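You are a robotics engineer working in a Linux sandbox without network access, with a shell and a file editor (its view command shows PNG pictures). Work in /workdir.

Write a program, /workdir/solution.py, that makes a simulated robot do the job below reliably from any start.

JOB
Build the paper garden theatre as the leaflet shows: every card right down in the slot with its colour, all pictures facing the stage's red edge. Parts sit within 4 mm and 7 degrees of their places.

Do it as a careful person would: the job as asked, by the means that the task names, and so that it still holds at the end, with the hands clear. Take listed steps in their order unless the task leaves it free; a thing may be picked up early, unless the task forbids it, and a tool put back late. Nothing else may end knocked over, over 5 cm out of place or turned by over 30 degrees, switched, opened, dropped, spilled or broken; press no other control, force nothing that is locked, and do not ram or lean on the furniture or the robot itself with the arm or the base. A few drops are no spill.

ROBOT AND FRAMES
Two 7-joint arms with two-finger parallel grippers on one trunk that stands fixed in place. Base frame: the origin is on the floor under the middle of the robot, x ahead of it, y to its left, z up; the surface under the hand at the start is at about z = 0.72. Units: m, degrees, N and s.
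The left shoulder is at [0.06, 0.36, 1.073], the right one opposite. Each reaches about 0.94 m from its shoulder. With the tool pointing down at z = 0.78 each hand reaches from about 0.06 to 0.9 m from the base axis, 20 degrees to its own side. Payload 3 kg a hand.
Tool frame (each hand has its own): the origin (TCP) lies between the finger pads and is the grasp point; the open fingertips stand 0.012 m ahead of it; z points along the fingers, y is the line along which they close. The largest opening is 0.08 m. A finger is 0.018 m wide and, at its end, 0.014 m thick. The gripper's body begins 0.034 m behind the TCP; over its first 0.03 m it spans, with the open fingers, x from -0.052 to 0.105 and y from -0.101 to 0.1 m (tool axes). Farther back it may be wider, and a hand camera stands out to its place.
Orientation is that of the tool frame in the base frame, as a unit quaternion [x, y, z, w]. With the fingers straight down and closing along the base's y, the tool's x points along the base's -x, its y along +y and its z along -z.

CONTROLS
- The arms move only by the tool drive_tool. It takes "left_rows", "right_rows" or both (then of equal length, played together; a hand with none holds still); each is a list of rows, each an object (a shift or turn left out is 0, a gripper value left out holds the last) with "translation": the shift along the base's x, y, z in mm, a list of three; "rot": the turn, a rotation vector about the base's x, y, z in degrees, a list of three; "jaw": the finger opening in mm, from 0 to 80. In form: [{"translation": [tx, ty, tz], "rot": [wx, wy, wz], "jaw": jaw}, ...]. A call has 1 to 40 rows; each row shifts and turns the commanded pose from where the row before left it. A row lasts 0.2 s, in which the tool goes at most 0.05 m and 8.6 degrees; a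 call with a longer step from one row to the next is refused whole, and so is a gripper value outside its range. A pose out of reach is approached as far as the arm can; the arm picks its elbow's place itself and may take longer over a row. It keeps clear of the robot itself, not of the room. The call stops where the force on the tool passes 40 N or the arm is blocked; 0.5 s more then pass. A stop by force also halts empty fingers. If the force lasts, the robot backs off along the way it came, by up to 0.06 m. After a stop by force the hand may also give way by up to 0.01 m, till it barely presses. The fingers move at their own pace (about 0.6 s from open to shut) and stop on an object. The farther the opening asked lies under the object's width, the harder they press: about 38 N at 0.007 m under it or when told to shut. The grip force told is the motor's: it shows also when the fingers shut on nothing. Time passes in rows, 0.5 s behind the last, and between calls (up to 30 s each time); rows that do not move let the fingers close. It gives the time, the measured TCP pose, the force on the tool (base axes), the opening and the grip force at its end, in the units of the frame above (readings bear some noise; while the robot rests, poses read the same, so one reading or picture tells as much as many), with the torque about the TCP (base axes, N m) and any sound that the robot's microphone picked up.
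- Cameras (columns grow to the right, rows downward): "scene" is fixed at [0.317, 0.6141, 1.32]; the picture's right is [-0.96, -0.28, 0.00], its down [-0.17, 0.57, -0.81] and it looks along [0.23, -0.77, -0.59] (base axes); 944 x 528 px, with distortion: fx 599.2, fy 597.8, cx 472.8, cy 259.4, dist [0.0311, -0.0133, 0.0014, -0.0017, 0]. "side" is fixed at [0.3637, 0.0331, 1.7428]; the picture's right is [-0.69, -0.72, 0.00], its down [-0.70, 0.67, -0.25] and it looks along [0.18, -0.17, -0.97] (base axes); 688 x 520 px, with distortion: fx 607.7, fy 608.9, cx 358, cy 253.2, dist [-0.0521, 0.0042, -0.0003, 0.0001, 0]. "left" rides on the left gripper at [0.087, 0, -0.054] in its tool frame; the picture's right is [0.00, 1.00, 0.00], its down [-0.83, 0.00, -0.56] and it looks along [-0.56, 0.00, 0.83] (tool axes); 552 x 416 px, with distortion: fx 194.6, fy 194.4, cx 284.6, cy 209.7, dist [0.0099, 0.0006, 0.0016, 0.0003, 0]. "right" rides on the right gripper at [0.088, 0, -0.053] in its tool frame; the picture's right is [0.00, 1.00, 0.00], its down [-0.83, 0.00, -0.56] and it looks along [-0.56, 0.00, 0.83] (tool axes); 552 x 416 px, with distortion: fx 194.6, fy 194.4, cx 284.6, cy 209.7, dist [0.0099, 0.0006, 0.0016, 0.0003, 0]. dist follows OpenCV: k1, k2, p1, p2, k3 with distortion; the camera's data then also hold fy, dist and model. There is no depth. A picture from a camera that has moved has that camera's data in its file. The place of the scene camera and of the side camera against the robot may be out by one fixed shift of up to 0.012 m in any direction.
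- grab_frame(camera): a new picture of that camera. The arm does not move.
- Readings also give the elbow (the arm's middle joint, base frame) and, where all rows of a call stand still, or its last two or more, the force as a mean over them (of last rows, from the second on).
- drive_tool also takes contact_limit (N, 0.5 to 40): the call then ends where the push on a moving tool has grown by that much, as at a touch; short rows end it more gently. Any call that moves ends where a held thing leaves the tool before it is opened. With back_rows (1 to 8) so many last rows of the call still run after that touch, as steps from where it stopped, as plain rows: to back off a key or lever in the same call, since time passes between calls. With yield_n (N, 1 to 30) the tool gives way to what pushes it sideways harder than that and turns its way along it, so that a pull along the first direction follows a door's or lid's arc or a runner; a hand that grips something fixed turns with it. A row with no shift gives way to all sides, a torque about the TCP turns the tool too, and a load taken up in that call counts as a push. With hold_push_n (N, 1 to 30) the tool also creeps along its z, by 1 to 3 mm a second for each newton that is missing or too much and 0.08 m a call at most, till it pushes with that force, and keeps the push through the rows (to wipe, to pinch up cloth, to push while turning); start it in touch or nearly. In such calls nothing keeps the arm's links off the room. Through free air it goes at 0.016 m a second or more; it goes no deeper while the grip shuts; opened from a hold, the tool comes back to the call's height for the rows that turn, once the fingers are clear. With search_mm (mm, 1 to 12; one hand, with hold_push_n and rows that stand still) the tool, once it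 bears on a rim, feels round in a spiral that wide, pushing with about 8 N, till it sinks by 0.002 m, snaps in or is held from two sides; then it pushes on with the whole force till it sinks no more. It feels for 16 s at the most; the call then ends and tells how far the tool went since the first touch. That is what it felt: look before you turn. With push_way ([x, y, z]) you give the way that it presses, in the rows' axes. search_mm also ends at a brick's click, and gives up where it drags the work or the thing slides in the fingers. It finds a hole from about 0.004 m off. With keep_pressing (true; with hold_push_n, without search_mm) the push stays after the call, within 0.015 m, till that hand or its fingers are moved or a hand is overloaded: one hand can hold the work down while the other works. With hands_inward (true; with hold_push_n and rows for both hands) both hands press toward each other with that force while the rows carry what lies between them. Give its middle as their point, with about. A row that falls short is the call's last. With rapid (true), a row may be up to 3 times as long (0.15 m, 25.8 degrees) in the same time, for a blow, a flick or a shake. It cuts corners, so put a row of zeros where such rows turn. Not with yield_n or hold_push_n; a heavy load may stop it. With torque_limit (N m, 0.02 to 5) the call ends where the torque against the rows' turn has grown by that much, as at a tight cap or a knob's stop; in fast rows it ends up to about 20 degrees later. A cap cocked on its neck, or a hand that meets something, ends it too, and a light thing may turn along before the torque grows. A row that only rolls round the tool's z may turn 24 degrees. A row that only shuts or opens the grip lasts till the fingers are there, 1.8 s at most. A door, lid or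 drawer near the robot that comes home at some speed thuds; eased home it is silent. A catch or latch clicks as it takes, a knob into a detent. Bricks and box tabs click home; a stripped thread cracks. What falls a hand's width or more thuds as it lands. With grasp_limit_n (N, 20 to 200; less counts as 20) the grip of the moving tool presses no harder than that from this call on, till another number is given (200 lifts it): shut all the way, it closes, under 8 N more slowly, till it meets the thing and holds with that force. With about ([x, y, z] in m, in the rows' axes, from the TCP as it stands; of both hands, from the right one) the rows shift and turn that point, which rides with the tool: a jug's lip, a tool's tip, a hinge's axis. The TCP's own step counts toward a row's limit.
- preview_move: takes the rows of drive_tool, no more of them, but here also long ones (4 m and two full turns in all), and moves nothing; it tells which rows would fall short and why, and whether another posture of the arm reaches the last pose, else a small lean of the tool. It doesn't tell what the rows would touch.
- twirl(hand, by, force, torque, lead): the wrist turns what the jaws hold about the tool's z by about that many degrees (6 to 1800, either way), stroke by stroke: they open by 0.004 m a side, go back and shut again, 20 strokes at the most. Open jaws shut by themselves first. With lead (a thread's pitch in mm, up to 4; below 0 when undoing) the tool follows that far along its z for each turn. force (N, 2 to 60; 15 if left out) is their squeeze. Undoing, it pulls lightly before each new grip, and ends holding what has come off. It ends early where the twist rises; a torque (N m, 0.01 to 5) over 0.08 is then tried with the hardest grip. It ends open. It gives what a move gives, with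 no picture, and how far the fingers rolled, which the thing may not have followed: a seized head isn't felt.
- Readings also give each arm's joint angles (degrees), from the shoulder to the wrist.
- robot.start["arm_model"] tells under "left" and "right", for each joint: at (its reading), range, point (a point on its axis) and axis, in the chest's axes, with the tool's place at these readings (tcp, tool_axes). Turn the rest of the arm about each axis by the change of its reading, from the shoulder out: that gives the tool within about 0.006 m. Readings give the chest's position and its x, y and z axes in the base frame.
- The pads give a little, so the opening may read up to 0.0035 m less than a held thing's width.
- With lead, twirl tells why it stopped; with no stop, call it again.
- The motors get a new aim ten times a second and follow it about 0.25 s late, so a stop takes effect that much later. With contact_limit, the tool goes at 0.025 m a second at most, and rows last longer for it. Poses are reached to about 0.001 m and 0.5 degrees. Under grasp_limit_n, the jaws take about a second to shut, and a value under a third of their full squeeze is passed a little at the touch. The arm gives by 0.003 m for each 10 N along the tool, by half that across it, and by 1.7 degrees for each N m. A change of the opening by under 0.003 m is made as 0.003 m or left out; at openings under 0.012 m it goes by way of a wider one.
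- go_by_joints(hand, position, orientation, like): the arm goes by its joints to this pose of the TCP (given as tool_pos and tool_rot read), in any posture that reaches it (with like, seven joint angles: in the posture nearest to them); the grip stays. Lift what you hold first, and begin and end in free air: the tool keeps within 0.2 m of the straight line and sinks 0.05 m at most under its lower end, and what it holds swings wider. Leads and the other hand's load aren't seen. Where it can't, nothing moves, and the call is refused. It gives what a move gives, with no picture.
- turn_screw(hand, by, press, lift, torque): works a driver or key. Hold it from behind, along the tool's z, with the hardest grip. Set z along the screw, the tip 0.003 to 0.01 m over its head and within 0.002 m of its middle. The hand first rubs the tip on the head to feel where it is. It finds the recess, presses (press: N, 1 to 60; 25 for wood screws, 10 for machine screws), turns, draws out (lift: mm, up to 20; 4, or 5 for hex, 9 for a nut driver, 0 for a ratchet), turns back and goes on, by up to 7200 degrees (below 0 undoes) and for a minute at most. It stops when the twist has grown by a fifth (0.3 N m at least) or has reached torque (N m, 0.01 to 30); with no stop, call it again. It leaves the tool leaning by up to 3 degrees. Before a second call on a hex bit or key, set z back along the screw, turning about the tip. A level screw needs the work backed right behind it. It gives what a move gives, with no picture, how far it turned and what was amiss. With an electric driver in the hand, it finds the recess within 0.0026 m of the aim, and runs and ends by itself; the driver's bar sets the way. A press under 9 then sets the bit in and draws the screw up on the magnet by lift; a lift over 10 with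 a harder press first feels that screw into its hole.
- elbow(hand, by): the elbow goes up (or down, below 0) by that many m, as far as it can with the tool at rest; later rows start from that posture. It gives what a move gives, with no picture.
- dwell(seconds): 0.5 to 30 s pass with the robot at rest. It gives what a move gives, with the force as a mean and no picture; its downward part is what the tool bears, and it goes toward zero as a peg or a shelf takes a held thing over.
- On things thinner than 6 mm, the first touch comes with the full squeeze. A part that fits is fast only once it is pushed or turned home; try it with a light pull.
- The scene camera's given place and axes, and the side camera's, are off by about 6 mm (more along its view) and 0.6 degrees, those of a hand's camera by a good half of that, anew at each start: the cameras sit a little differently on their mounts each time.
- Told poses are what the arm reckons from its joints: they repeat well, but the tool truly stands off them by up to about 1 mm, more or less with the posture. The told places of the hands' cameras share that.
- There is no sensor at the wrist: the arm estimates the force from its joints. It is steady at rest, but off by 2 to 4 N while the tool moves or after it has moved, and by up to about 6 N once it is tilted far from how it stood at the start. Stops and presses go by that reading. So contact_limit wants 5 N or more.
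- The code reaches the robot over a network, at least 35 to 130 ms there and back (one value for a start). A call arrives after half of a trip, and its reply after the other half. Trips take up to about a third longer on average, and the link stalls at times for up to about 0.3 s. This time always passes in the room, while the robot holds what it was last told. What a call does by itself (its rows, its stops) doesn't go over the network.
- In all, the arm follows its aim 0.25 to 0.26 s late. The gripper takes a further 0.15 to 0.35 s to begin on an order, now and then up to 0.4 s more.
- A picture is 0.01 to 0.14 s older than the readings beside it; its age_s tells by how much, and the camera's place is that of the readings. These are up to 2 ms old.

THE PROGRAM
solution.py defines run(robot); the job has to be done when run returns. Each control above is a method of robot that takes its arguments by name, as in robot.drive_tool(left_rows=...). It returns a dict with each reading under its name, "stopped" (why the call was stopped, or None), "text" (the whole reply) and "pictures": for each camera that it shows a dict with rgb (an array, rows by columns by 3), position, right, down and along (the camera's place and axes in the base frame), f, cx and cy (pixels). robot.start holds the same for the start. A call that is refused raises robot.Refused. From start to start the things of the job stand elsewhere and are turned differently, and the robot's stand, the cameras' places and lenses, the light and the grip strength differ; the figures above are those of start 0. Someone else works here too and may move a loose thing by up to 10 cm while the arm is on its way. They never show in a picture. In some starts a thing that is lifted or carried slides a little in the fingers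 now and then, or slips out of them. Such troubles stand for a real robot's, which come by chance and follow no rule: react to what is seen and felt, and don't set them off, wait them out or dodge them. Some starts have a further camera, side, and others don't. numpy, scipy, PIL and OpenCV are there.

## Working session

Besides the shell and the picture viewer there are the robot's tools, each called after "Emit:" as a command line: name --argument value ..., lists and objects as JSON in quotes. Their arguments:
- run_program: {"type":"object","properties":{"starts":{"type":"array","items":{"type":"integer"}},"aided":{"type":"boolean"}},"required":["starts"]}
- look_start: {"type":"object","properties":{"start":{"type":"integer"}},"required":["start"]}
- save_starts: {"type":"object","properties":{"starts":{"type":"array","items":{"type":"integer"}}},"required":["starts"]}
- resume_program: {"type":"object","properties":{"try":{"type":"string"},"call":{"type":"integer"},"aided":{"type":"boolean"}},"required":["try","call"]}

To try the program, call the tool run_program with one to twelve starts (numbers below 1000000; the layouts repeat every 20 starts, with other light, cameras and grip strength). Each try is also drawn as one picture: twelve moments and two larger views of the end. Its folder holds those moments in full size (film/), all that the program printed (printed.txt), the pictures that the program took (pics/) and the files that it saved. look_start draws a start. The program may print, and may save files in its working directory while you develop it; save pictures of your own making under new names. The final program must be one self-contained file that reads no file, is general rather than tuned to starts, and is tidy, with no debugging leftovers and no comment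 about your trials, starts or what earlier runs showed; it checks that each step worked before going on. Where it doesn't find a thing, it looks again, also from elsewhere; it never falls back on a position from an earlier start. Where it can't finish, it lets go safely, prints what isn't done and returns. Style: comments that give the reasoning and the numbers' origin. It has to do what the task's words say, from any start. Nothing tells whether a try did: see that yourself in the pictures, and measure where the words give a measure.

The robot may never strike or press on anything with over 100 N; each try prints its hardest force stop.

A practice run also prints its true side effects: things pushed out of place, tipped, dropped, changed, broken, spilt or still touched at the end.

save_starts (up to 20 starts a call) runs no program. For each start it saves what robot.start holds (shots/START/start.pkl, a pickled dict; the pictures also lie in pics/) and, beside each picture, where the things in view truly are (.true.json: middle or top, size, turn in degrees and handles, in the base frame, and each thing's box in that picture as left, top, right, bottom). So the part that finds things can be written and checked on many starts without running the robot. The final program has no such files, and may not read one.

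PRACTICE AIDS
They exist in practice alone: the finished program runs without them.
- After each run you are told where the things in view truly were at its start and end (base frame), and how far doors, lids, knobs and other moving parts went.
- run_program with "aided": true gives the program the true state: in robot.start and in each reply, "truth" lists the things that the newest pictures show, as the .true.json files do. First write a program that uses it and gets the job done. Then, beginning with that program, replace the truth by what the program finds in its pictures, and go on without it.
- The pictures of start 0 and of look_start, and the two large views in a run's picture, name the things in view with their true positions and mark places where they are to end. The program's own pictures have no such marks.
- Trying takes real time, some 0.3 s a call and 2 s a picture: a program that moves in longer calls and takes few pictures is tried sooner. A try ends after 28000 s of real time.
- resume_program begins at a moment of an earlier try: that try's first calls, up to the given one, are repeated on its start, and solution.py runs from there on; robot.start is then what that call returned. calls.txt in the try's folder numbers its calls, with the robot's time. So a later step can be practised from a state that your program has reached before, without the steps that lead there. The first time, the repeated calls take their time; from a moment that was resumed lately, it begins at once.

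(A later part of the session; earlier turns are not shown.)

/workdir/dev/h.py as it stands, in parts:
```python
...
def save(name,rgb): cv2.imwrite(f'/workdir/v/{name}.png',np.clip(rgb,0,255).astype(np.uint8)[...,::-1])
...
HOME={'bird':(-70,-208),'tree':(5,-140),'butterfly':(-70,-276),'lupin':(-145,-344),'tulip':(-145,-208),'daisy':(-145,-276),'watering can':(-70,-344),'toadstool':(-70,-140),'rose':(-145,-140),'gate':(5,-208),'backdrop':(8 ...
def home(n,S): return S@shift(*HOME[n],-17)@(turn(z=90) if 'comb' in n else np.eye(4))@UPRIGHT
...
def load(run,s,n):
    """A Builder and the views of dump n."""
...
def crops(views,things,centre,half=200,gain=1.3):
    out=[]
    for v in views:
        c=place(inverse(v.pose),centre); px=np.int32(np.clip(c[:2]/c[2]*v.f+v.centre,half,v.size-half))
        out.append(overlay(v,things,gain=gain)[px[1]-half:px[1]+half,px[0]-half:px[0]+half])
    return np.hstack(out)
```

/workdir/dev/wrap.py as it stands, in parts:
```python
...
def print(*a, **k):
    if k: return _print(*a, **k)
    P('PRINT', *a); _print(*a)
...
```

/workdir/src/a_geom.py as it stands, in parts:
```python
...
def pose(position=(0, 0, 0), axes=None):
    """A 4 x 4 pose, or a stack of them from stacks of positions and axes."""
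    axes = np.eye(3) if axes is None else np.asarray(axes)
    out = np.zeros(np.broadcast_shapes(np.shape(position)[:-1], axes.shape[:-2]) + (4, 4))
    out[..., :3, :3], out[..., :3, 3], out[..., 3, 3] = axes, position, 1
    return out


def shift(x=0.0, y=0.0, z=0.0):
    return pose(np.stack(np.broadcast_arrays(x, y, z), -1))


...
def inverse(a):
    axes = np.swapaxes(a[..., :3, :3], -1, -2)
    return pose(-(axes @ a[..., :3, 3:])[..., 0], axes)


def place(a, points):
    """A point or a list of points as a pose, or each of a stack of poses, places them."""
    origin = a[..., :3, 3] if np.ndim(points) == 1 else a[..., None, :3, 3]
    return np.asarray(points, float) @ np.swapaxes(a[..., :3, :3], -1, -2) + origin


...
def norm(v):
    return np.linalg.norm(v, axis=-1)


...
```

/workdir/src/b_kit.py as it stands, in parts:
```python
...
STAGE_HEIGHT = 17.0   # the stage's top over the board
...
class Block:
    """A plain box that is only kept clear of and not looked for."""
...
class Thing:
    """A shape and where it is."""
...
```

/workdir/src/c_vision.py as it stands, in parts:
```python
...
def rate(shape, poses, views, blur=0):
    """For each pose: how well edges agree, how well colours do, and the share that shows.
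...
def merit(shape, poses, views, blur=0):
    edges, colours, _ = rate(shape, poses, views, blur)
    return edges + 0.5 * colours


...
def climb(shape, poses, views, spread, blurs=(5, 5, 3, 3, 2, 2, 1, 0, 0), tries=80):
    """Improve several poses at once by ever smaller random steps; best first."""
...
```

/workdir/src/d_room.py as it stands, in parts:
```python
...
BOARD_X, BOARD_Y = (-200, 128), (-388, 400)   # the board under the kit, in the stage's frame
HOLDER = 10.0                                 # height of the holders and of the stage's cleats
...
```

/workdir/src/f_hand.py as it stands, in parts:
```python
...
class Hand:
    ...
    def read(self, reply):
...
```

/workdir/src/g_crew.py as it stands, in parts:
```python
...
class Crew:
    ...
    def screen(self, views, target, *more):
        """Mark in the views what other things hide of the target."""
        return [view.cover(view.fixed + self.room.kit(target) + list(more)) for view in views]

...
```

```bash
cd /workdir && cat src/c_vision.py
```

```text
# ---------------------------------------------------------------------------
# Seeing: known shapes are matched to the edges and colours of pictures
# ---------------------------------------------------------------------------

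ZOOM = 2     # pictures are straightened at twice their size, for sub-pixel edges
COARSE = 4   # what hides what is kept for every fourth of those pixels


class Layer:
    """Two values for each pixel, packed into small integers since many views are kept."""

    def __init__(self, values, limit, kind=np.uint8, shrink=1):
        self.zero, self.shrink = np.iinfo(kind).max // 2, shrink
        self.scale = np.float32(limit / self.zero)
        values = cv2.resize(values, None, fx=1 / shrink, fy=1 / shrink, interpolation=cv2.INTER_AREA)
        self.packed = (np.clip(values, -limit, limit) / self.scale + (self.zero + 0.5)).astype(kind)

    def unpack(self, packed):
        return (packed.astype(np.float32) - self.zero) * self.scale

    def at(self, pixels):
        return self.unpack(cv2.remap(self.packed, (pixels + 0.5) / self.shrink - 0.5, None,
                                     cv2.INTER_LINEAR, borderMode=cv2.BORDER_REPLICATE))


class View:
    """One picture from a hand's camera."""

    def __init__(self, picture, tool):
        self.tool, self.fixed = tool, []   # fixed: the hands, as they stood in the way
        axes = np.stack([picture[k] for k in ("right", "down", "along")], 1)
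        # The camera's told axes are finer than the tool's, but its told place has
        # an error that doesn't turn with the hand: hang it on the tool's place.
        self.anchor = pose(tool[:3, 3], Rotation.from_matrix(axes).as_matrix())
        self.told_mount = shift(*place(inverse(self.anchor), 1000 * np.array(picture["position"])))
        self.pose = self.anchor @ self.told_mount
        self.white = np.zeros(2, np.float32)
        f, cx, cy = (picture[k] for k in ("f", "cx", "cy"))
        self.f, self.centre = ZOOM * f, np.float32([ZOOM * cx, ZOOM * cy])
        self.size = ZOOM * np.array(picture["rgb"].shape[1::-1])
        lens = np.array([[f, 0, cx], [0, picture.get("fy", f), cy], [0, 0, 1]])
        ideal = np.array([[self.f, 0, ZOOM * cx], [0, self.f, ZOOM * cy], [0, 0, 1]])
        maps = cv2.initUndistortRectifyMap(lens, np.array(picture.get("dist", np.zeros(5)), float),
                                           None, ideal, self.size.tolist(), cv2.CV_32FC1)
        rgb = cv2.remap(np.ascontiguousarray(picture["rgb"]), *maps, cv2.INTER_CUBIC,
                        borderMode=cv2.BORDER_REPLICATE)
        smooth = cv2.GaussianBlur(rgb.astype(np.float32), (0, 0), 1.0)
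        colours = chroma(smooth)
        self.chroma = Layer(colours, 1.8, shrink=ZOOM)
        # Gradients of logarithms are the same in sun and shade; colour counts for
        # more than brightness, since shadows have little of it.
        layers = np.dstack([np.log(smooth + 12).mean(-1), 1.5 * colours])
        gx, gy = (cv2.Sobel(layers, -1, *way, scale=ZOOM / 8) for way in ((1, 0), (0, 1)))
        xx, xy, yy = (gx * gx).sum(-1), (gx * gy).sum(-1), (gy * gy).sum(-1)
        strength = np.dstack([xx - yy, 2 * xy])
        self.strength = Layer(strength, 1.5, np.uint16)
        # Edge direction as a doubled angle, of length 1 for any clear edge; 0.045
        # per pixel is about three times the cameras' grain.
        self.ways = {0: Layer(strength / (xx + yy + 0.045 ** 2)[..., None], 1.0)}
        self.depth = None

    def edge_ways(self, blur):
        if blur not in self.ways:
            ways = cv2.GaussianBlur(self.ways[0].unpack(self.ways[0].packed), (0, 0), blur)
            self.ways[blur] = Layer(ways * np.float32(np.hypot(1, blur / 3)), 1.8, shrink=ZOOM if blur > 1 else 1)
        return self.ways[blur]

    def without(self, things, blank):
        """The same view without the edges of these things and without all of a blank one,
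        so that what is new stands out."""
        kept = cv2.resize(np.uint8(copy.copy(self).cover([blank]).depth > 9999), self.size.tolist())
        for thing in things:
            for wire in thing.shape.wires:
                points = place(inverse(self.pose) @ thing.pose, wire)
                if points[:, 2].min() > 25:
                    cv2.polylines(kept, [np.int32(points[:, :2] / points[:, 2:] * self.f + self.centre)],
                                  True, 0, 3 * ZOOM)
        view = copy.copy(self)
        view.ways = {0: Layer(self.ways[0].unpack(self.ways[0].packed) * kept[..., None], 1.0)}
        return view

    def cover(self, things):
        """Note how far each ray gets before one of these things stops it."""
        pixels = grid(*(np.arange(COARSE / 2, n, COARSE) for n in self.size[::-1]))[:, ::-1]
        rays = np.c_[(pixels - self.centre) / self.f, np.ones(len(pixels))].astype(np.float32)
        lengths = np.linalg.norm(rays, axis=1)
        depth = np.full(len(rays), 1e4, np.float32)
        for thing in things:
            shape, own = thing.shape, inverse(thing.pose) @ self.pose
            eye, middle = own[:3, 3], place(inverse(own), shape.middle)
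            tangent = np.sqrt(max(middle @ middle - shape.radius ** 2, 0))
            near = np.flatnonzero((rays @ middle > tangent * lengths) | (tangent == 0))
            ways = rays[near] @ own[:3, :3].T + 1e-9
            ends = np.stack([(np.r_[corner, z] - eye) / ways
                             for corner, z in zip((shape.low, shape.high), shape.faces)])
            first, last = np.maximum(ends.min(0).max(1), 1), ends.max(0).min(1)
            near, ways, first, last = (a[first < last] for a in (near, ways, first, last))
            for share in (0.02, 0.35, 0.65, 0.98):
                at = first + share * (last - first)
                hit = shape.outside(eye + ways * at[:, None]) < 0.5
                depth[near[hit]] = np.minimum(depth[near[hit]], at[hit])
        depth = depth.reshape(self.size[1] // COARSE, -1)
        self.depth = np.pad(cv2.erode(depth, np.ones((2, 2), np.uint8))[2:-2, 2:-2], 2)
        return self

    def project(self, points):
        """Pixels of points in the camera's frame, and which of them nothing hides."""
        pixels = (points[..., :2] * (self.f / np.maximum(points[..., 2:], 1)) + self.centre)
        pixels = np.clip(pixels, -9, 9999).astype(np.float32)
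        limit = cv2.remap(self.depth, pixels / COARSE - 0.5, None, cv2.INTER_NEAREST)
        return pixels, (points[..., 2] < limit + 4) & (points[..., 2] > 25)


def likeness(seen, colour):
    """1 for the same colour, 0 for another. Strong colours fade most in glare."""
    spread = 0.17 + 0.22 * np.linalg.norm(colour, axis=-1)
    return np.exp(-((seen - colour) ** 2).sum(-1) / (2 * spread ** 2))


def rate(shape, poses, views, blur=0):
    """For each pose: how well edges agree, how well colours do, and the share that shows.

    Edges give 0 for chance and near 1 for a clean outline. Colours count against
    the grounds: the stage's green, and the wood of board, holders and table.
    """
    points, ways, printed, walls = shape.edges["coarse" if blur else "fine"]
    points, ways, walls, spots = (np.float32(a.T) for a in (points, ways, walls, shape.spots))
    sums = np.zeros((6, len(poses)), np.float32)
    for view, start in itertools.product(views, range(0, len(poses), 2000)):
        own = np.float32(inverse(view.pose) @ poses[start:start + 2000])
        middle = own[:, :3, :3] @ np.float32(shape.middle) + own[:, :3, 3]
        inside = np.flatnonzero(np.abs(middle[:, :2]).max(1) < 1.5 * middle[:, 2])
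        if not len(inside):
            continue
        own, rows = own[inside], start + inside
        front = (own[:, :3, 2] * middle[inside]).sum(1) < 0
        face = own[:, :3, 3] + own[:, :3, 2] * np.float32(np.where(front, *shape.faces[::-1]))[:, None]
        # Behind a wall that is turned to the camera, the far face's rim is the outline.
        eye = -(face[:, None] @ own[:, :3, :2])[:, 0]
        behind = (eye @ walls > (points * walls).sum(0)) * np.float32(np.where(front, -CARD, CARD))[:, None]
        at = (own[:, :3, :2] @ points + face[..., None] + own[:, :3, 2:3] * behind[:, None]).transpose(0, 2, 1)
        way = own[:, :3, :2] @ ways
        pixels, shows = view.project(at)
        far = np.maximum(at[..., 2], 25)
        dx, dy = ((way[:, i] - at[..., i] / far * way[:, 2]) / far for i in (0, 1))
        length = np.sqrt(dx * dx + dy * dy) + 1e-9
        seen = view.edge_ways(blur).at(pixels)
        agree = (seen[..., 0] * (dy * dy - dx * dx) - 2 * seen[..., 1] * dx * dy) / length ** 2
        # Near and square views count most, as they show the most pixels of the shape.
        # Seen edge on, any shape is a line, and any line fits it.
        square = np.abs((own[:, :3, 2] * unit(middle[inside])).sum(1))
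        weight = (np.minimum(100 * length, 0.9) ** 2 * (front[:, None] | ~printed)
                  * np.minimum(0.1 + 3 * square, 1)[:, None])
        sums[0, rows] += (agree * weight * shows).sum(1)
        sums[1, rows] += (weight * shows).sum(1)
        sums[2, rows] += weight.sum(1)
        pixels, shows = view.project((own[:, :3, :2] @ spots + face[..., None]).transpose(0, 2, 1))
        seen = view.chroma.at(pixels) - view.white
        wanted = np.where(front[:, None, None], shape.colours, shape.back)
        agree = likeness(seen, wanted) - np.maximum(*(likeness(seen, ground) * (1 - likeness(wanted, ground))
                                                      for ground in chroma([WOOD, LAWN])))
        area = square / (middle[inside] ** 2).sum(1)
        sums[3, rows] += (agree * shows).mean(1) * area * 1e4
        sums[4, rows] += shows.mean(1) * area * 1e4
        sums[5, rows] += area * 1e4
    # A pose can't win by hiding most of itself, or by lying where views are poor.
    edges = sums[0] / (np.maximum(sums[1], 0.4 * sums[2]) + 0.05 * len(printed))
    colours = sums[3] / (np.maximum(sums[4], 0.4 * sums[5]) + 0.03)
    return edges, colours, sums[1] / (sums[2] + 1e-6)


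def merit(shape, poses, views, blur=0):
    edges, colours, _ = rate(shape, poses, views, blur)
    return edges + 0.5 * colours


def face_vote(shape, where, views):
    """Toward 0.5 if a card's faces are as this pose has them, toward -0.5 if it is the other
    way round. Where the front is painted the back is plain, within 0.12 in any light."""
    votes, weights = 0.0, 1e-9
    for view in views if len(shape.painted) else ():
        own = inverse(view.pose) @ where
        pixels, shows = view.project(place(own, shape.painted)[None])
        plain = norm(view.chroma.at(pixels) - view.white - shape.back) < 0.12
        middle = place(own, shape.middle)
        area = dot(own[:3, 2], middle) / norm(middle) ** 3   # above 0 from behind
        votes += ((plain - 0.5) * shows).mean() * area
        weights += max(shows.mean(), 0.3) * abs(area)
    return votes / weights


def jiggled(shape, poses, sixes):
    """Poses shifted and turned about the shape's middle, in its own axes."""
    return poses @ pose(shape.middle) @ step(sixes) @ pose(-shape.middle)


def climb(shape, poses, views, spread, blurs=(5, 5, 3, 3, 2, 2, 1, 0, 0), tries=80):
    """Improve several poses at once by ever smaller random steps; best first."""
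    dice = np.random.default_rng(0)
    poses = np.array(poses)
    for i, blur in enumerate(blurs):
        sixes = dice.normal(size=(len(poses), tries, 6)) * spread * 0.15 ** (i / len(blurs))
        sixes[:, 0] = 0
        tried = jiggled(shape, poses[:, None], sixes)
        merits = merit(shape, tried.reshape(-1, 4, 4), views, blur).reshape(-1, tries)
        poses, merits = tried[np.arange(len(poses)), merits.argmax(1)], merits.max(1)
    order = np.argsort(-merits)
    return poses[order], merits[order]


def best_apart(shape, poses, merits, count, apart):
    """The best poses, leaving out those that lie within 'apart' mm of a better one."""
    order = np.argsort(-merits)[:200 * count]
    marks = np.array([np.r_[shape.low, 0, 1], np.r_[shape.high, 0, 1], np.r_[shape.middle, 1]])
    spots = poses[order][:, :3] @ marks.T
    free, kept = np.ones(len(order), bool), []
    while free.any() and len(kept) < count:
        kept.append(np.argmax(free))
        free &= np.linalg.norm(spots - spots[kept[-1]], axis=1).max(1) > apart
    return poses[order[kept]]


def shortlist(shape, batches, views, blur, count, apart):
    """The best poses out of more than are good to keep at once."""
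    kept, merits = [], []
    for poses in batches:
        rated = merit(shape, poses, views, blur)
        best = np.argsort(-rated)[:10 * count]
        kept.append(poses[best])
        merits.append(rated[best])
    return best_apart(shape, np.concatenate(kept), np.concatenate(merits), count, apart)


def edge_offsets(shape, where, view, reach):
    """How many pixels beside the shape's edges the picture has them, with weights and
    with the change of these offsets for each of the six ways that the shape can move."""
    points, ways, printed, walls = shape.edges["fine"]
    own = inverse(view.pose) @ where
    eye = inverse(own)[:3, 3]
    near, far = shape.faces[::-1] if eye[2] > shape.middle[2] else shape.faces
    # The near face shows its whole rim, the far face what lies behind a wall in view.
    behind, ahead = dot(eye[:2] - points, walls) > 0, ~printed | (near > far)
    points = np.vstack([np.c_[points[pick], np.full(pick.sum(), z)]
                        for pick, z in ((ahead, near), (behind, far))])
    at, way = place(own, points), np.vstack([ways[ahead], ways[behind]]) @ own[:3, :2].T
    pixels, shows = (a[0] for a in view.project(at[None]))
    flat = at[:, :2] / np.maximum(at[:, 2:], 25)
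    along = way[:, :2] - flat * way[:, 2:]
    normal = unit(np.c_[along[:, 1], -along[:, 0]])
    steps = np.linspace(-reach, reach, 17)
    seen = view.strength.at(np.float32(pixels[:, None] + normal[:, None] * steps[:, None]))
    nx, ny = normal[:, :1], normal[:, 1:]
    energy = np.maximum(seen[..., 0] * (nx * nx - ny * ny) + 2 * seen[..., 1] * nx * ny, 0)
    pull = energy ** 1.5 * np.exp(-(1.3 * steps / reach) ** 2) + 1e-12
    weights = shows * energy.max(1) / (energy.max(1) + 0.03 ** 2)
    weights *= np.minimum(np.linalg.norm(along, axis=1), 1)
    slope = np.c_[normal, -(normal * flat).sum(1)] * view.f / np.maximum(at[:, 2:], 25) @ own[:3, :3]
    return (pull @ steps / pull.sum(1), weights,
            np.c_[slope, np.radians(np.cross(points, slope))])


def fit(shape, guess, views, sigma, reaches=(6, 5, 4, 3, 3)):
    """Least squares on the edges, held to the guess by sigma (mm and degrees, own axes).
    Returns the pose and its covariance."""
    where, prior = guess, np.diag(1 / np.square(np.array(sigma, float)))
    for reach in reaches:
        offsets, weights, slopes = (np.concatenate(a) for a in zip(
            *[edge_offsets(shape, where, view, reach) for view in views]))
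        strayed, change = six_of(inverse(guess) @ where), np.zeros(6)
        for scale in (0.4, 0.2, 0.2, 0.2):
            robust = weights / (1 + ((offsets - slopes @ change) / (scale * reach)) ** 2)
            known = slopes.T @ (slopes * robust[:, None]) + prior
            change = np.linalg.solve(known, slopes.T @ (robust * offsets) - prior @ strayed)
        where = where @ step(change)
    return where, np.linalg.inv(known)


def hand_eye(shape, stage, views, mount):
    """The camera's place on its hand, and the stage's pose, from views of the stage.

    Half turns of the hand tell a shifted camera from a shifted stage, and leans tell
    its height. Told poses scatter by about 0.3 mm and 0.05 degrees between postures.
    """
    guess, values = (mount, stage), np.zeros(12)
    for reaches in ((20, 16, 12, 10, 8, 6, 5, 4, 3), (8, 6, 5, 4, 3, 3)):
        sights = []
        for view in views:
            view.pose = view.anchor @ mount
            where, spread = fit(shape, stage, [view], (8, 8, 8, 1, 1, 1), reaches)
            lever = np.eye(6)
            lever[:3, 3:] = np.radians(np.cross(np.eye(3), place(inverse(stage), view.tool[:3, 3])))
            spread += lever @ np.diag(np.repeat([0.3, 0.05], 3) ** 2) @ lever.T
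            sights.append((view.anchor, inverse(view.pose) @ where,
                           np.linalg.cholesky(np.linalg.inv(spread)).T))

        def misfit(values):
            camera, back = guess[0] @ step(values[:6]), inverse(guess[1] @ step(values[6:]))
            errors = [weight @ six_of(back @ anchor @ camera @ seen) for anchor, seen, weight in sights]
            # Mounts are off by some 4 mm and 0.4 degrees; the table is level.
            return np.r_[np.ravel(errors), values / (4, 4, 4, 0.4, 0.4, 0.4, 50, 50, 3, 0.15, 0.15, 50)]

        values = least_squares(misfit, values, loss="soft_l1").x
        mount, stage = guess[0] @ step(values[:6]), guess[1] @ step(values[6:])
    return mount, stage
```

```bash
cd /workdir && cat > dev/t21.py <<'E'
exec(open('/workdir/dev/h.py').read())
B,views,_,D=load(24,131,7)
S=B.room.stage.pose
holders = Thing("holders", Block(*BOARD_X, *BOARD_Y, 0, HOLDER + 2), S @ shift(z=-STAGE_HEIGHT))
P={p.name:p for p in B.room.parts}
for n in HOME: 
    if n in('daisy','gate'): P[n].was=P[n].pose; P[n].pose=home(n,S)
for n in HOME:
    p=P[n]
    if p.kind!='figure': continue
    vs=B.screen(views,p,holders)
    w,m=climb(p.shape,[p.pose]*3,vs,np.array([3,.5,3,0,2,0]),(4,3,2,1,0,0),30)
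    print(n,m[0].round(2),[x.round(2) for x in rate(p.shape,w[:1],vs)], merit(p.shape,p.pose[None],vs,4).round(2),[round(float(merit(p.shape,w[:1],[v])[0]),1) for v in vs if rate(p.shape,w[:1],[v])[2][0]>.3])
p=P['gate']; print('false gate',[x.round(2) for x in rate(p.shape,p.was[None],B.screen(views,p,holders))])
rows=[]
for n,w in (('daisy',P['daisy'].pose),('gate',P['gate'].pose),('gate',P['gate'].was)):
    p=P[n]; vs=B.screen(views,p,holders)
    sc=[rate(p.shape,w[None],[v])[2][0]/norm(place(inverse(v.pose),place(w,p.shape.middle))) for v in vs]
    best=np.argsort(sc)[::-1][:6]
    rows.append(crops([vs[i] for i in best],[],place(w,p.shape.middle),110,1.0))
save('a',np.vstack(rows))
E
python3 dev/t21.py
```

```text
bird 0.66 [array([0.54], dtype=float32), array([0.25], dtype=float32), array([0.8], dtype=float32)] [0.68] [0.5, 0.7, 0.6, 0.5, 0.7, 0.6, 0.4, 0.4, 0.5, 0.5, 0.6, 0.4, 0.3, 0.7, 0.5, 0.2, 0.4, 0.2, 0.1, 0.0, 0.0]
tree 0.77 [array([0.64], dtype=float32), array([0.26], dtype=float32), array([0.64], dtype=float32)] [0.79] [0.5, 0.7, 0.8, 0.4, 0.6, 0.5, 0.7, 0.4, 0.2, 0.4, 0.4, 0.7, 0.8, 0.7, 0.6, 0.4, 0.1, 0.3, 0.3, 0.0, 0.1]
butterfly 0.75 [array([0.58], dtype=float32), array([0.34], dtype=float32), array([0.64], dtype=float32)] [0.69] [0.4, 0.8, 0.7, 0.9, 0.6, 0.5, 0.6, 0.5, 0.3, 0.5, 0.7, 0.4, 0.6, 0.2, 0.6, 0.0]
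lupin 0.8 [array([0.63], dtype=float32), array([0.34], dtype=float32), array([0.69], dtype=float32)] [0.89] [0.7, 0.4, 0.4, 0.7, 0.1, 0.6, 0.7, 0.7, 0.6, 0.1]
tulip 0.73 [array([0.58], dtype=float32), array([0.3], dtype=float32), array([0.65], dtype=float32)] [0.79] [0.7, 0.5, 0.4, 0.8, 0.5, 0.5, 0.1, 0.6, 0.6, 0.4, 0.7, 0.6, 0.5, 0.2, 0.1, 0.0]
daisy 0.5 [array([0.42], dtype=float32), array([0.17], dtype=float32), array([0.71], dtype=float32)] [0.41] [0.4, 0.4, 0.3, 0.4, 0.6, 0.3, 0.0, 0.4, 0.4, 0.4, 0.5, 0.5, 0.3, 0.1, -0.0]
watering can 0.8 [array([0.67], dtype=float32), array([0.26], dtype=float32), array([0.74], dtype=float32)] [0.85] [0.5, 0.6, 0.8, 0.7, 0.7, 0.5, 0.4, 0.5, 0.6, 0.7, 0.3, 0.7, 0.1]
toadstool 0.82 [array([0.6], dtype=float32), array([0.44], dtype=float32), array([0.83], dtype=float32)] [0.77] [0.7, 0.7, 0.7, 0.7, 0.6, 0.7, 0.5, 0.3, 0.4, 0.8, 0.6, 0.6, 0.3, 0.7, 0.1, 0.3, 0.2, 0.1, 0.0, 0.1]
rose 0.73 [array([0.56], dtype=float32), array([0.33], dtype=float32), array([0.83], dtype=float32)] [0.75] [0.6, 0.5, 0.5, 0.6, 0.4, 0.2, 0.1, 0.7, 0.3, 0.6, 0.7, 0.5, 0.2, 0.1, 0.1, 0.0]
gate 0.64 [array([0.38], dtype=float32), array([0.5], dtype=float32), array([0.89], dtype=float32)] [0.63] [0.3, 0.5, 0.6, 0.5, 0.4, 0.5, 0.5, 0.6, 0.4, 0.3, 0.2, 0.5, 0.5, 0.6, 0.5, 0.7, 0.7, 0.2, 0.1, 0.3, 0.2, 0.2, 0.1, 0.2]
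false gate [array([0.15], dtype=float32), array([-0.12], dtype=float32), array([0.8], dtype=float32)]
```

View /workdir/v/a.png

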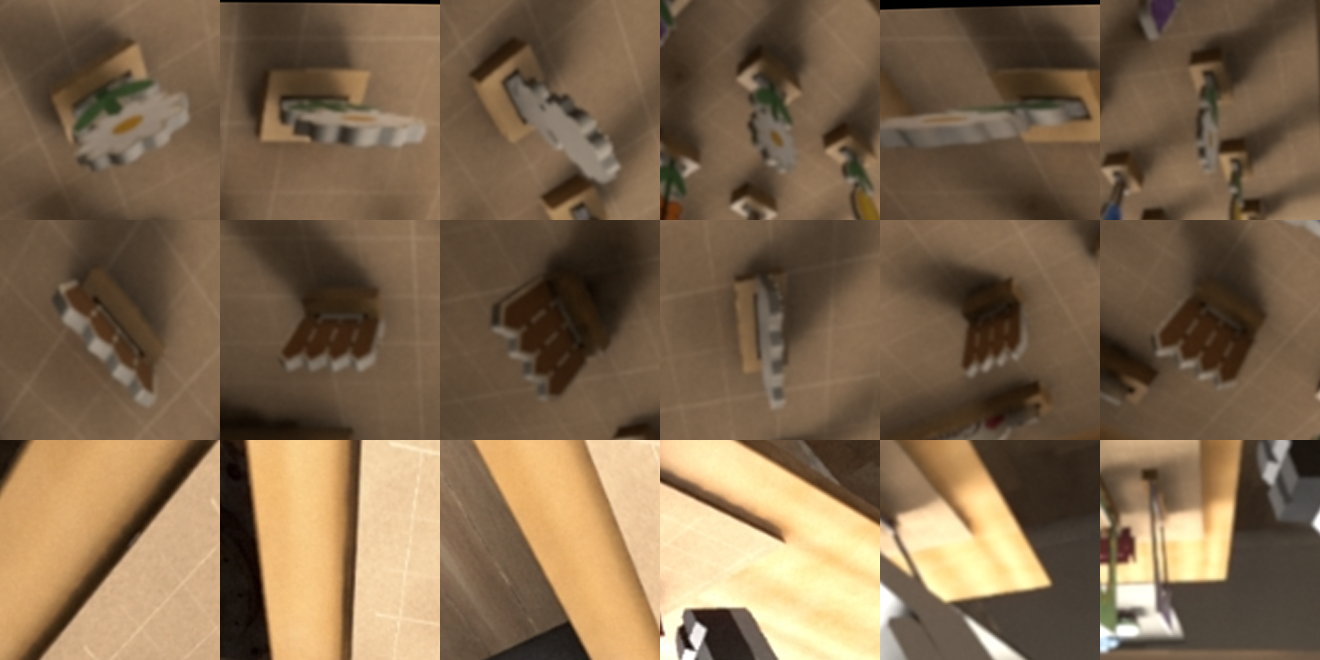

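```bash
cd /workdir && awk '$1>=316 && $1<=327' runs/024_start131/joints.txt | cut -d' ' -f1-6,18-; echo; awk '$1>=1325 && $1<=1335' runs/024_start125/joints.txt | cut -d' ' -f1-6,18-; echo;  awk -F'[][ ]' '$2>=905 && $2<=970' runs/024_start129/log.txt | cut -c1-230; awk '$1>=944 && $1<=956' runs/024_start129/joints.txt | cut -d' ' -f1-6,18-
cat > dev/t22.py <<'E'
exec(open('/workdir/dev/h.py').read())
rows=[]
for run,s,n in ((24,131,34),(24,125,152),(24,129,int(sys.argv[1]))):
    B,views,p,D=load(run,s,n); w=D['out']
    print(p.name, 'normal',w[:3,2],'middle',place(w,p.shape.middle))
    rows.append(crops(views[-3:],[Thing('',p.shape,w)],place(w,p.shape.middle),200,1.2))
save('a',np.vstack(rows))
E
```

```text
316 d r 590.0 -228.0 801.0 -0.9 -0.2 -0.9
318 d r 588.0 -227.0 797.0 0.8 2.0 -0.1
319 d r 569.0 -229.0 757.0 -0.7 0.6 0.9
320 d r 567.0 -230.0 753.0 -0.2 -0.7 1.0
321 d r 567.0 -230.0 754.0 -0.5 0.2 -0.9
322 d r 568.0 -230.0 754.0 -1.1 0.6 -1.8
323 d r 568.0 -230.0 754.0 -1.1 0.6 -1.9
324 d r 568.0 -230.0 754.0 -1.0 0.7 -1.8
325 d r 591.0 -227.0 801.0 -1.7 1.3 -0.1
326 d r 590.0 -227.0 801.0 -0.5 0.4 0.4
327 d r 590.0 2.0 964.0 -1.8 -0.7 -0.1

1325 d l 469.0 -299.0 795.0 1.7 1.8 -0.9
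1327 d l 471.0 -298.0 790.0 0.0 0.2 -0.7
1328 d l 496.0 -299.0 755.0 0.3 0.6 0.1
1329 d l 500.0 -298.0 748.0 -2.0 2.4 2.5
1330 d l 501.0 -299.0 749.0 -2.0 1.7 3.1
1331 d l 501.0 -298.0 747.0 0.6 0.8 -0.5
1332 d l 501.0 -297.0 746.0 0.5 4.9 -1.1
1333 d l 469.0 -300.0 796.0 0.3 2.4 -1.5
1334 d l 469.0 -300.0 796.0 0.4 2.1 -1.7
1335 d l 563.0 -138.0 926.0 1.1 0.8 -1.1

[909 1551s 1894r]   lift [ 0.5  0.8 -0.5] [ 1.1  0.3 -1. ]
[909 1551s 1894r]   took right comb jaw 2.5 [ 0.1 -0.   0.1 -0.  -0.5  0. ] [40.7, 53.3, -2.5, 84.0, -7.4, 34.6, 45.5] err [ 1.7 -1.   2.4] true yaw 0.0 tilt 1 z [0.751, 0.783]
[910 1551s 1897r] INJECT right comb
[911 1554s 1899r] PRINT the right comb slipped out of the right hand; looking again
[918 1563s 1908r]   register 138 True [658.86, -220.45, 744.48, 0.23, 0.08, -0.39] [-0.0, 1.1, 0.0, -0.0, 0.0, -0.0] e0.55
[934 1590s 1947r]   spot 139 right comb [1.03, 1.03, 0.87, 0.87, 1.01] err [ 1.  -1.6 -1.6] true yaw 0.0 tilt 118 z [0.726, 0.744]
[939 1615s 1961r]   measure 140 right comb [ 0.1 -1.1  0.9 -0.7  0.1 -0.3] e0.65 c0.75 v0.98 [0.91, 0.64, 0.46, 0.78, 0.71, 0.44, 0.84, 0.82] err [ 0.8 -1.  -0.5] true yaw 0.0 tilt 118 z [0.726, 0.744]
[939 1615s 1968r] route right comb left(30,13) z[ 0.   0.2 -1. ] w31 t-0 > right(-45,16) z[ 0. -1.  0.] w3 t0 T0 141 blockers [] 7cpu
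[945 1632s 1978r]   measure 142 right comb [-0.2 -0.5  0.5  0.1  0.1 -0.1] e0.77 c0.76 v1.00 [1.11, 1.06] err [ 1.  -0.8  0.2] true yaw 0.0 tilt 118 z [0.726, 0.744]
[947 1635s 1980r]   measure 143 right comb [-0.1 -0.1  0.2 -0.1 -0.1 -0. ] e0.78 c0.75 v0.98 [1.1, 1.06, 1.01] err [ 1.1 -0.8  0.3] true yaw 0.0 tilt 118 z [0.726, 0.744]
[955 1652s 1991r] PRINT the grip on the right comb is 0.0 mm wide, not 31.0; looking again
[962 1663s 2000r]   register 144 True [659.45, -220.99, 744.86, 0.23, 0.07, 0.01] [0.6, -0.5, 0.4, 0.0, -0.0, 0.4] e0.61
[962 1663s 2007r] route right comb left(-28,13) z[ 0.   0.2 -1. ] w31 t-0 > right(45,16) z[ 0. -1.  0.] w3 t0 T0 145 blockers [] 7cpu
[967 1679s 2016r]   measure 146 right comb [ -2.2  13.3 -10.   27.2  -0.   -0.2] e0.74 c0.72 v0.97 [1.02, 1.05] err [ 0.8 -0.4  1.1] true yaw -1.0 tilt 90 z [0.726, 0.729]
[967 1679s 2025r] noroute 147 right comb
[967 1679s 2025r] PRINT there is no way to get the right comb from where it is into its slot; looking again
944 d l 707.0 82.0 812.0 -0.7 -0.7 -0.4
946 d l 602.0 61.0 804.0 2.6 -1.3 -1.4
948 d l 602.0 60.0 798.0 0.0 -0.2 1.7
949 d l 602.0 72.0 756.0 0.8 -1.4 1.4
950 d l 603.0 73.0 748.0 0.2 -2.6 0.4
951 d l 603.0 73.0 748.0 0.2 -2.8 0.1
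952 d l 603.0 73.0 748.0 0.9 -2.4 -0.3
953 d l 603.0 73.0 748.0 1.0 -2.2 -0.5
954 d l 602.0 60.0 803.0 0.6 -0.4 -1.8
955 d l 602.0 61.0 803.0 1.2 -1.1 -1.5
956 d l 621.0 -34.0 869.0 -1.0 0.3 -0.9
```

```bash
cd /workdir && python3 dev/t22.py 143
```

```text
butterfly normal [-0.6   0.3  -0.74] middle [ 550.34 -246.74  735.75]
daisy normal [-0.01 -0.4  -0.92] middle [ 520.75 -298.97  732.62]
right comb normal [-0.   -0.46  0.89] middle [632.12  77.24 735.35]
```

View /workdir/v/a.png

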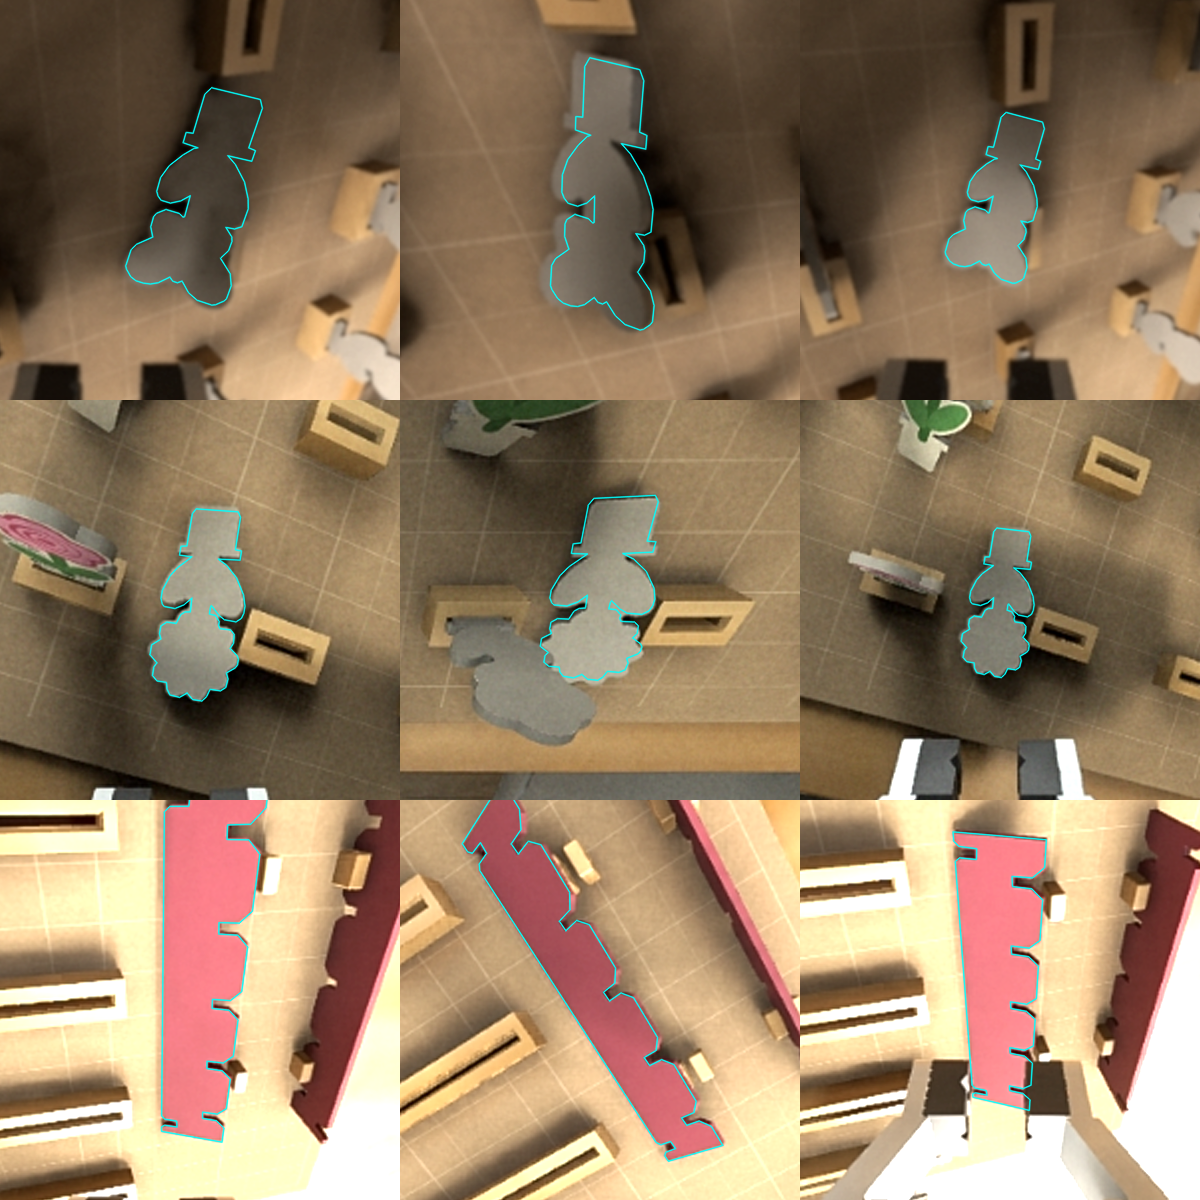

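```bash
cd /workdir && awk -F'[][ ]' '$2>=2025 && $2<=2215' runs/024_start125/log.txt | grep -v -E "STOP|elbow" | cut -c1-250; echo; awk -F'[][ ]' '$2>=350 && $2<=1290' runs/024_start125/log.txt | grep -E "spot|PRINT|route" | cut -c1-170 | head -50
```

```text
[2030 4001s 4038r]   lift [ 1.  -0.3 -0.2] [1.7 0.3 0.1]
[2030 4001s 4038r]   took green arch jaw 2.4 [-0.4  0.   0.5  0.  -0.1  0. ] [18.7, 36.5, 24.7, 102.7, -20.6, 45.0, -35.6] err [0.1 0.5 0.7] true yaw -91.0 tilt 0 z [0.752, 0.865]
[2032 4003s 4043r] INJECT green arch
[2033 4006s 4044r] PRINT the green arch slipped out of the right hand; looking again
[2039 4013s 4051r]   register 261 True [644.39, -131.39, 744.15, 0.14, 0.03, -0.67] [0.1, -0.4, -0.3, 0.0, 0.0, -0.1] e0.71
[2052 4031s 4083r]   spot 262 green arch [0.46, 0.45, 0.45, 0.44, 0.57] err [-0.   0.4  2.5] true yaw -92.0 tilt 10 z [0.726, 0.842]
[2056 4057s 4095r]   measure 263 green arch [ 2.8 -4.7 -1.1  0.5 -0.3  0.7] e0.34 c0.47 v0.87 [0.26, 0.38, 0.35, 0.09, 0.3, 0.43, 0.43, 0.32] err [-0.2  0.2 -0.2] true yaw -92.0 tilt 10 z [0.726, 0.842]
[2062 4064s 4101r]   measure 264 green arch [ 5.6 16.2 -5.3  1.3  0.5  0.1] e0.35 c0.46 v0.77 [0.2, 0.32, 0.3, 0.08, 0.22, 0.4, 0.37, 0.52] err [-1.1  0.6 -3. ] true yaw -92.0 tilt 10 z [0.726, 0.842]
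[2066 4069s 4105r]   measure 265 green arch NONE e0.14 c0.35 v0.89 [0.18, 0.23, 0.21, 0.05, 0.22, 0.24, 0.23, 0.11] err [ 0.3  6.6 11.3] true yaw -92.0 tilt 10 z [0.726, 0.842]
[2066 4069s 4111r] route green arch left(-38,7) z[0. 1. 0.] w3 t-0 > right(0,109) z[ 0. -1.  0.] w3 t0 T0 266 blockers [] 5cpu
[2077 4097s 4124r]   measure 267 green arch [-3.3 -3.1 -1.7  1.4 -1.1 -1.5] e0.41 c0.43 v0.98 [0.58, 0.6] err [-0.4 -1.1  0.2] true yaw -92.0 tilt 10 z [0.726, 0.842]
[2077 4097s 4130r] route green arch left(-31,7) z[0. 1. 0.] w3 t-0 > right(0,109) z[ 0. -1.  0.] w3 t0 T0 268 blockers [] 6cpu
[2079 4105s 4134r]   measure 269 green arch [ 0.7  0.  -0.3  0.1  0.5  0.2] e0.41 c0.43 v0.96 [0.56, 0.6, 0.23] err [-0.1 -0.6  0.1] true yaw -92.0 tilt 10 z [0.726, 0.842]
[2086 4120s 4148r]   lift [ 1.1 -1.1  0.9] [ 1.8 -0.7  0.4]
[2086 4120s 4148r]   took green arch jaw 3.2 [ 0.1  0.   0.6  0.  -0.1  0. ] [19.2, 40.3, 16.7, 92.6, -5.0, 55.8, -56.0] err [ 0.3 -0.2  0.3] true yaw -92.0 tilt 10 z [0.751, 0.867]
[2111 4166s 4220r]   measure 270 green arch [ 0.5 -0.1 -0.2  1.6 -0.3 -0.2] e0.38 c0.50 v0.97 [0.55, 0.58] err [ 0.2 -0.4 -0. ] true yaw 80.0 tilt 70 z [0.842, 1.016]
[2120 4183s 4248r]   measure 271 green arch [ 0.1  1.   0.1 -0.1 -0.3 -0.1] e0.41 c0.50 v0.97 [0.58, 0.58, 0.18] err [ 0.  -0.7 -0.2] true yaw 80.0 tilt 70 z [0.842, 1.016]
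[2129 4203s 4271r]   took green arch jaw 2.4 [-0.1  0.  -0.3  0.   0.3  0. ] [-11.0, 32.8, 14.4, 144.5, 116.3, 101.9, 5.5] err [-0.6 -0.8 -0.3] true yaw 81.0 tilt 70 z [0.842, 1.016]
[2137 4217s 4286r]   register 272 True [644.42, -131.64, 744.5, 0.14, 0.03, -0.73] [0.0, -0.2, 0.4, 0.0, 0.0, -0.1] e0.67
[2142 4225s 4295r]   sink 11.8 [0.3 0.5] [1.4, 0.7, 0.2] err [-0.3  0.1  0.9] true yaw 89.0 tilt 180 z [0.743, 0.856]
[2143 4226s 4298r] PRINT the green arch doesn't go into its slot; looking again
[2148 4235s 4309r]   register 273 True [644.25, -130.78, 743.2, 0.14, 0.03, -0.6] [-0.2, 0.9, -1.3, 0.0, -0.0, 0.1] e0.55
[2159 4259s 4332r]   measure 274 green arch [ 0.7  0.4 -0.3 -0.3  0.6  0.4] e0.39 c0.42 v0.96 [0.53, 0.56] err [ 0.5  0.5 -0. ] true yaw 0.0 tilt 135 z [0.808, 0.891]
[2161 4265s 4337r] route green arch right(0,109) z[ 0. -1.  0.] w3 t0 T0 275 blockers [] 0cpu
[2166 4273s 4346r]   register 276 True [644.35, -131.56, 744.37, 0.14, 0.03, -0.7] [0.1, -0.8, 1.2, 0.0, 0.0, -0.1] e0.67
[2171 4280s 4356r]   sink 11.6 [0.4 0. ] [1.3, 0.5, -0.5] err [-0.1 -0.2 -0.4] true yaw 89.0 tilt 180 z [0.743, 0.856]
[2177 4287s 4366r]   sink 11.4 [ 0.7 -0.3] [1.6, 0.3, -0.9] err [ 0.6 -0.6 -0.6] true yaw 89.0 tilt 179 z [0.743, 0.856]
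[2183 4295s 4377r]   sink 11.5 [ 0.3 -0.1] [1.4, 0.7, 0.2] err [-0.2 -0.2 -0.5] true yaw 89.0 tilt 179 z [0.743, 0.856]
[2189 4303s 4387r]   sink 11.5 [ 0.5 -0.1] [1.5, -0.4, -0.1] err [0.1 0.3 0.5] true yaw 89.0 tilt 180 z [0.743, 0.856]
[2195 4311s 4398r]   sink 11.7 [0.1 0.1] [1.3, 0.6, -1.4] err [0.4 0.4 0.7] true yaw 89.0 tilt 180 z [0.743, 0.856]
[2201 4318s 4409r]   sink 11.5 [-0.4  0.1] [1.4, 0.9, 0.1] err [-0.  -0.5  0.5] true yaw 89.0 tilt 180 z [0.743, 0.856]
[2207 4326s 4420r]   sink 11.7 [1.2 0.4] [1.1, 1.1, 0.2] err [ 0.7  0.  -0.3] true yaw 89.0 tilt 180 z [0.743, 0.856]
[2208 4328s 4422r] PRINT the green arch doesn't go into its slot; looking again
[2213 4335s 4435r]   register 277 True [644.25, -131.52, 743.2, 0.14, 0.02, -0.68] [-0.1, 0.0, -1.2, -0.0, -0.0, 0.0] e0.54

[358 618s 765r] PRINT the tulip slipped out of the right hand; looking again
[379 648s 810r]   spot 44 tulip [0.3, 0.29, 0.29, 0.28, 0.28] err [ 37.3  58.7 -15.8] true yaw -99.0 tilt 22 z [0.726, 0.785]
[393 689s 855r]   spot 45 tulip [0.32, 0.31, 0.31, 0.31, 0.31] err [ 20.6 106.6  -1.2] true yaw -99.0 tilt 22 z [0.726, 0.785]
[424 755s 919r]   spot 50 tulip [0.32, 0.3, 0.45, 0.29, 0.29] err [ 21.6  90.4 -10.8] true yaw -99.0 tilt 22 z [0.726, 0.785]
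[456 820s 981r]   spot 55 tulip [0.48, 0.31, 0.3, 0.3, 0.28] err [-58.1  13.2  61.3] true yaw -99.0 tilt 22 z [0.726, 0.785]
[487 884s 1049r]   spot 60 tulip [0.39, 0.39, 0.38, 0.37, 0.37] err [ -9.6  99.3 -16.5] true yaw -99.0 tilt 22 z [0.726, 0.785]
[518 948s 1104r]   spot 64 tulip [0.41, 0.41, 0.55, 0.38, 0.37] err [ 21.4 170.2  -1.3] true yaw -99.0 tilt 22 z [0.726, 0.785]
[577 1057s 1189r]   spot 69 tulip [0.47, 0.47, 0.46, 0.46, 0.46] err [ -7.4 178.5 -16.6] true yaw -99.0 tilt 22 z [0.726, 0.785]
[592 1096s 1229r]   spot 70 tulip [0.36, 0.36, 0.36, 0.36, 0.36] err [203.1 -84.4 -16.7] true yaw -99.0 tilt 22 z [0.726, 0.785]
[620 1157s 1295r]   spot 73 tulip [0.25, 0.23, 0.23, 0.22, 0.22] err [  3.3 -69.7  32.5] true yaw -99.0 tilt 22 z [0.726, 0.785]
[643 1210s 1344r]   spot 74 tulip [0.43, 0.43, 0.43, 0.43, 0.43] err [202.6 488.2 -15.5] true yaw -99.0 tilt 22 z [0.726, 0.785]
[684 1288s 1414r]   spot 79 tulip [0.43, 0.42, 0.42, 0.42, 0.42] err [-114.8  558.2   19.5] true yaw -99.0 tilt 22 z [0.726, 0.785]
[700 1328s 1442r] PRINT the tulip is not to be found; looking again
[742 1397s 1504r]   spot 85 tulip [0.34, 0.31, 0.29, 0.27, 0.27] err [ 32.7 134.6 -15.8] true yaw -99.0 tilt 22 z [0.726, 0.785]
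[869 1631s 1647r]   spot 90 tulip [0.35, 0.35, 0.2, 0.2, 0.19] err [251.6 138.5  16.5] true yaw -99.0 tilt 22 z [0.726, 0.785]
[882 1665s 1688r]   spot 91 tulip [0.3, 0.29, 0.29, 0.27, 0.27] err [ 30.9  83.3 -17.4] true yaw -99.0 tilt 22 z [0.726, 0.785]
[909 1723s 1753r]   spot 95 tulip [0.41, 0.4, 0.4, 0.39, 0.39] err [ -8.4  85.5 -17.7] true yaw -99.0 tilt 22 z [0.726, 0.785]
[941 1790s 1819r]   spot 100 tulip [0.39, 0.39, 0.39, 0.39, 0.38] err [ -9.   87.8 -17.6] true yaw -99.0 tilt 22 z [0.726, 0.785]
[972 1853s 1878r]   spot 104 tulip [0.37, 0.51, 0.5, 0.35, 0.35] err [ 21.4 169.8  -1.5] true yaw -99.0 tilt 22 z [0.726, 0.785]
[1015 1920s 1949r]   spot 109 tulip [0.43, 0.28, 0.43, 0.42, 0.42] err [-124.2  423.2  -15. ] true yaw -99.0 tilt 22 z [0.726, 0.785]
[1053 1992s 2019r]   spot 113 tulip [0.24, 0.38, 0.38, 0.23, 0.38] err [210.3 -82.8 -24.4] true yaw -99.0 tilt 22 z [0.726, 0.785]
[1088 2070s 2096r]   spot 117 tulip [0.23, 0.23, 0.23, 0.22, 0.22] err [ -81.  -157.2   55.9] true yaw -99.0 tilt 22 z [0.726, 0.785]
[1104 2117s 2144r]   spot 118 tulip [0.43, 0.43, 0.43, 0.42, 0.42] err [202.9 485.6 -15.7] true yaw -99.0 tilt 22 z [0.726, 0.785]
[1155 2213s 2227r]   spot 123 tulip [0.57, 0.41, 0.41, 0.41, 0.41] err [ 68.3 480.9  50.3] true yaw -99.0 tilt 22 z [0.726, 0.785]
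[1185 2272s 2266r] PRINT the tulip is not to be found; looking again
[1223 2336s 2332r]   spot 129 tulip [0.62, 0.41, 0.35, 0.35, 0.35] err [ 0.3 -0.1 -0. ] true yaw -99.0 tilt 22 z [0.726, 0.785]
[1239 2380s 2365r] route tulip right(-3,58) z[ 0. -1.  0.] w3 t-0 T0 134 blockers [] 2cpu
[1243 2389s 2374r] route tulip right(-3,58) z[ 0.2 -1.   0. ] w3 t-0 T0 136 blockers [] 2cpu
[1253 2414s 2398r] PRINT the grip on the tulip is 6.3 mm wide, not 3.0; looking again
[1257 2418s 2406r] route tulip right(-6,58) z[-0.2 -1.   0. ] w3 t-0 T0 139 blockers [] 3cpu
[1261 2428s 2415r] route tulip right(-3,61) z[-0.2 -1.   0. ] w3 t-0 T0 141 blockers [] 2cpu
[1270 2452s 2438r] PRINT the grip on the tulip is 5.9 mm wide, not 3.0; looking again
[1275 2459s 2446r] route daisy right(0,55) z[ 0. -1.  0.] w3 t0 T0 144 blockers [] 1cpu
```

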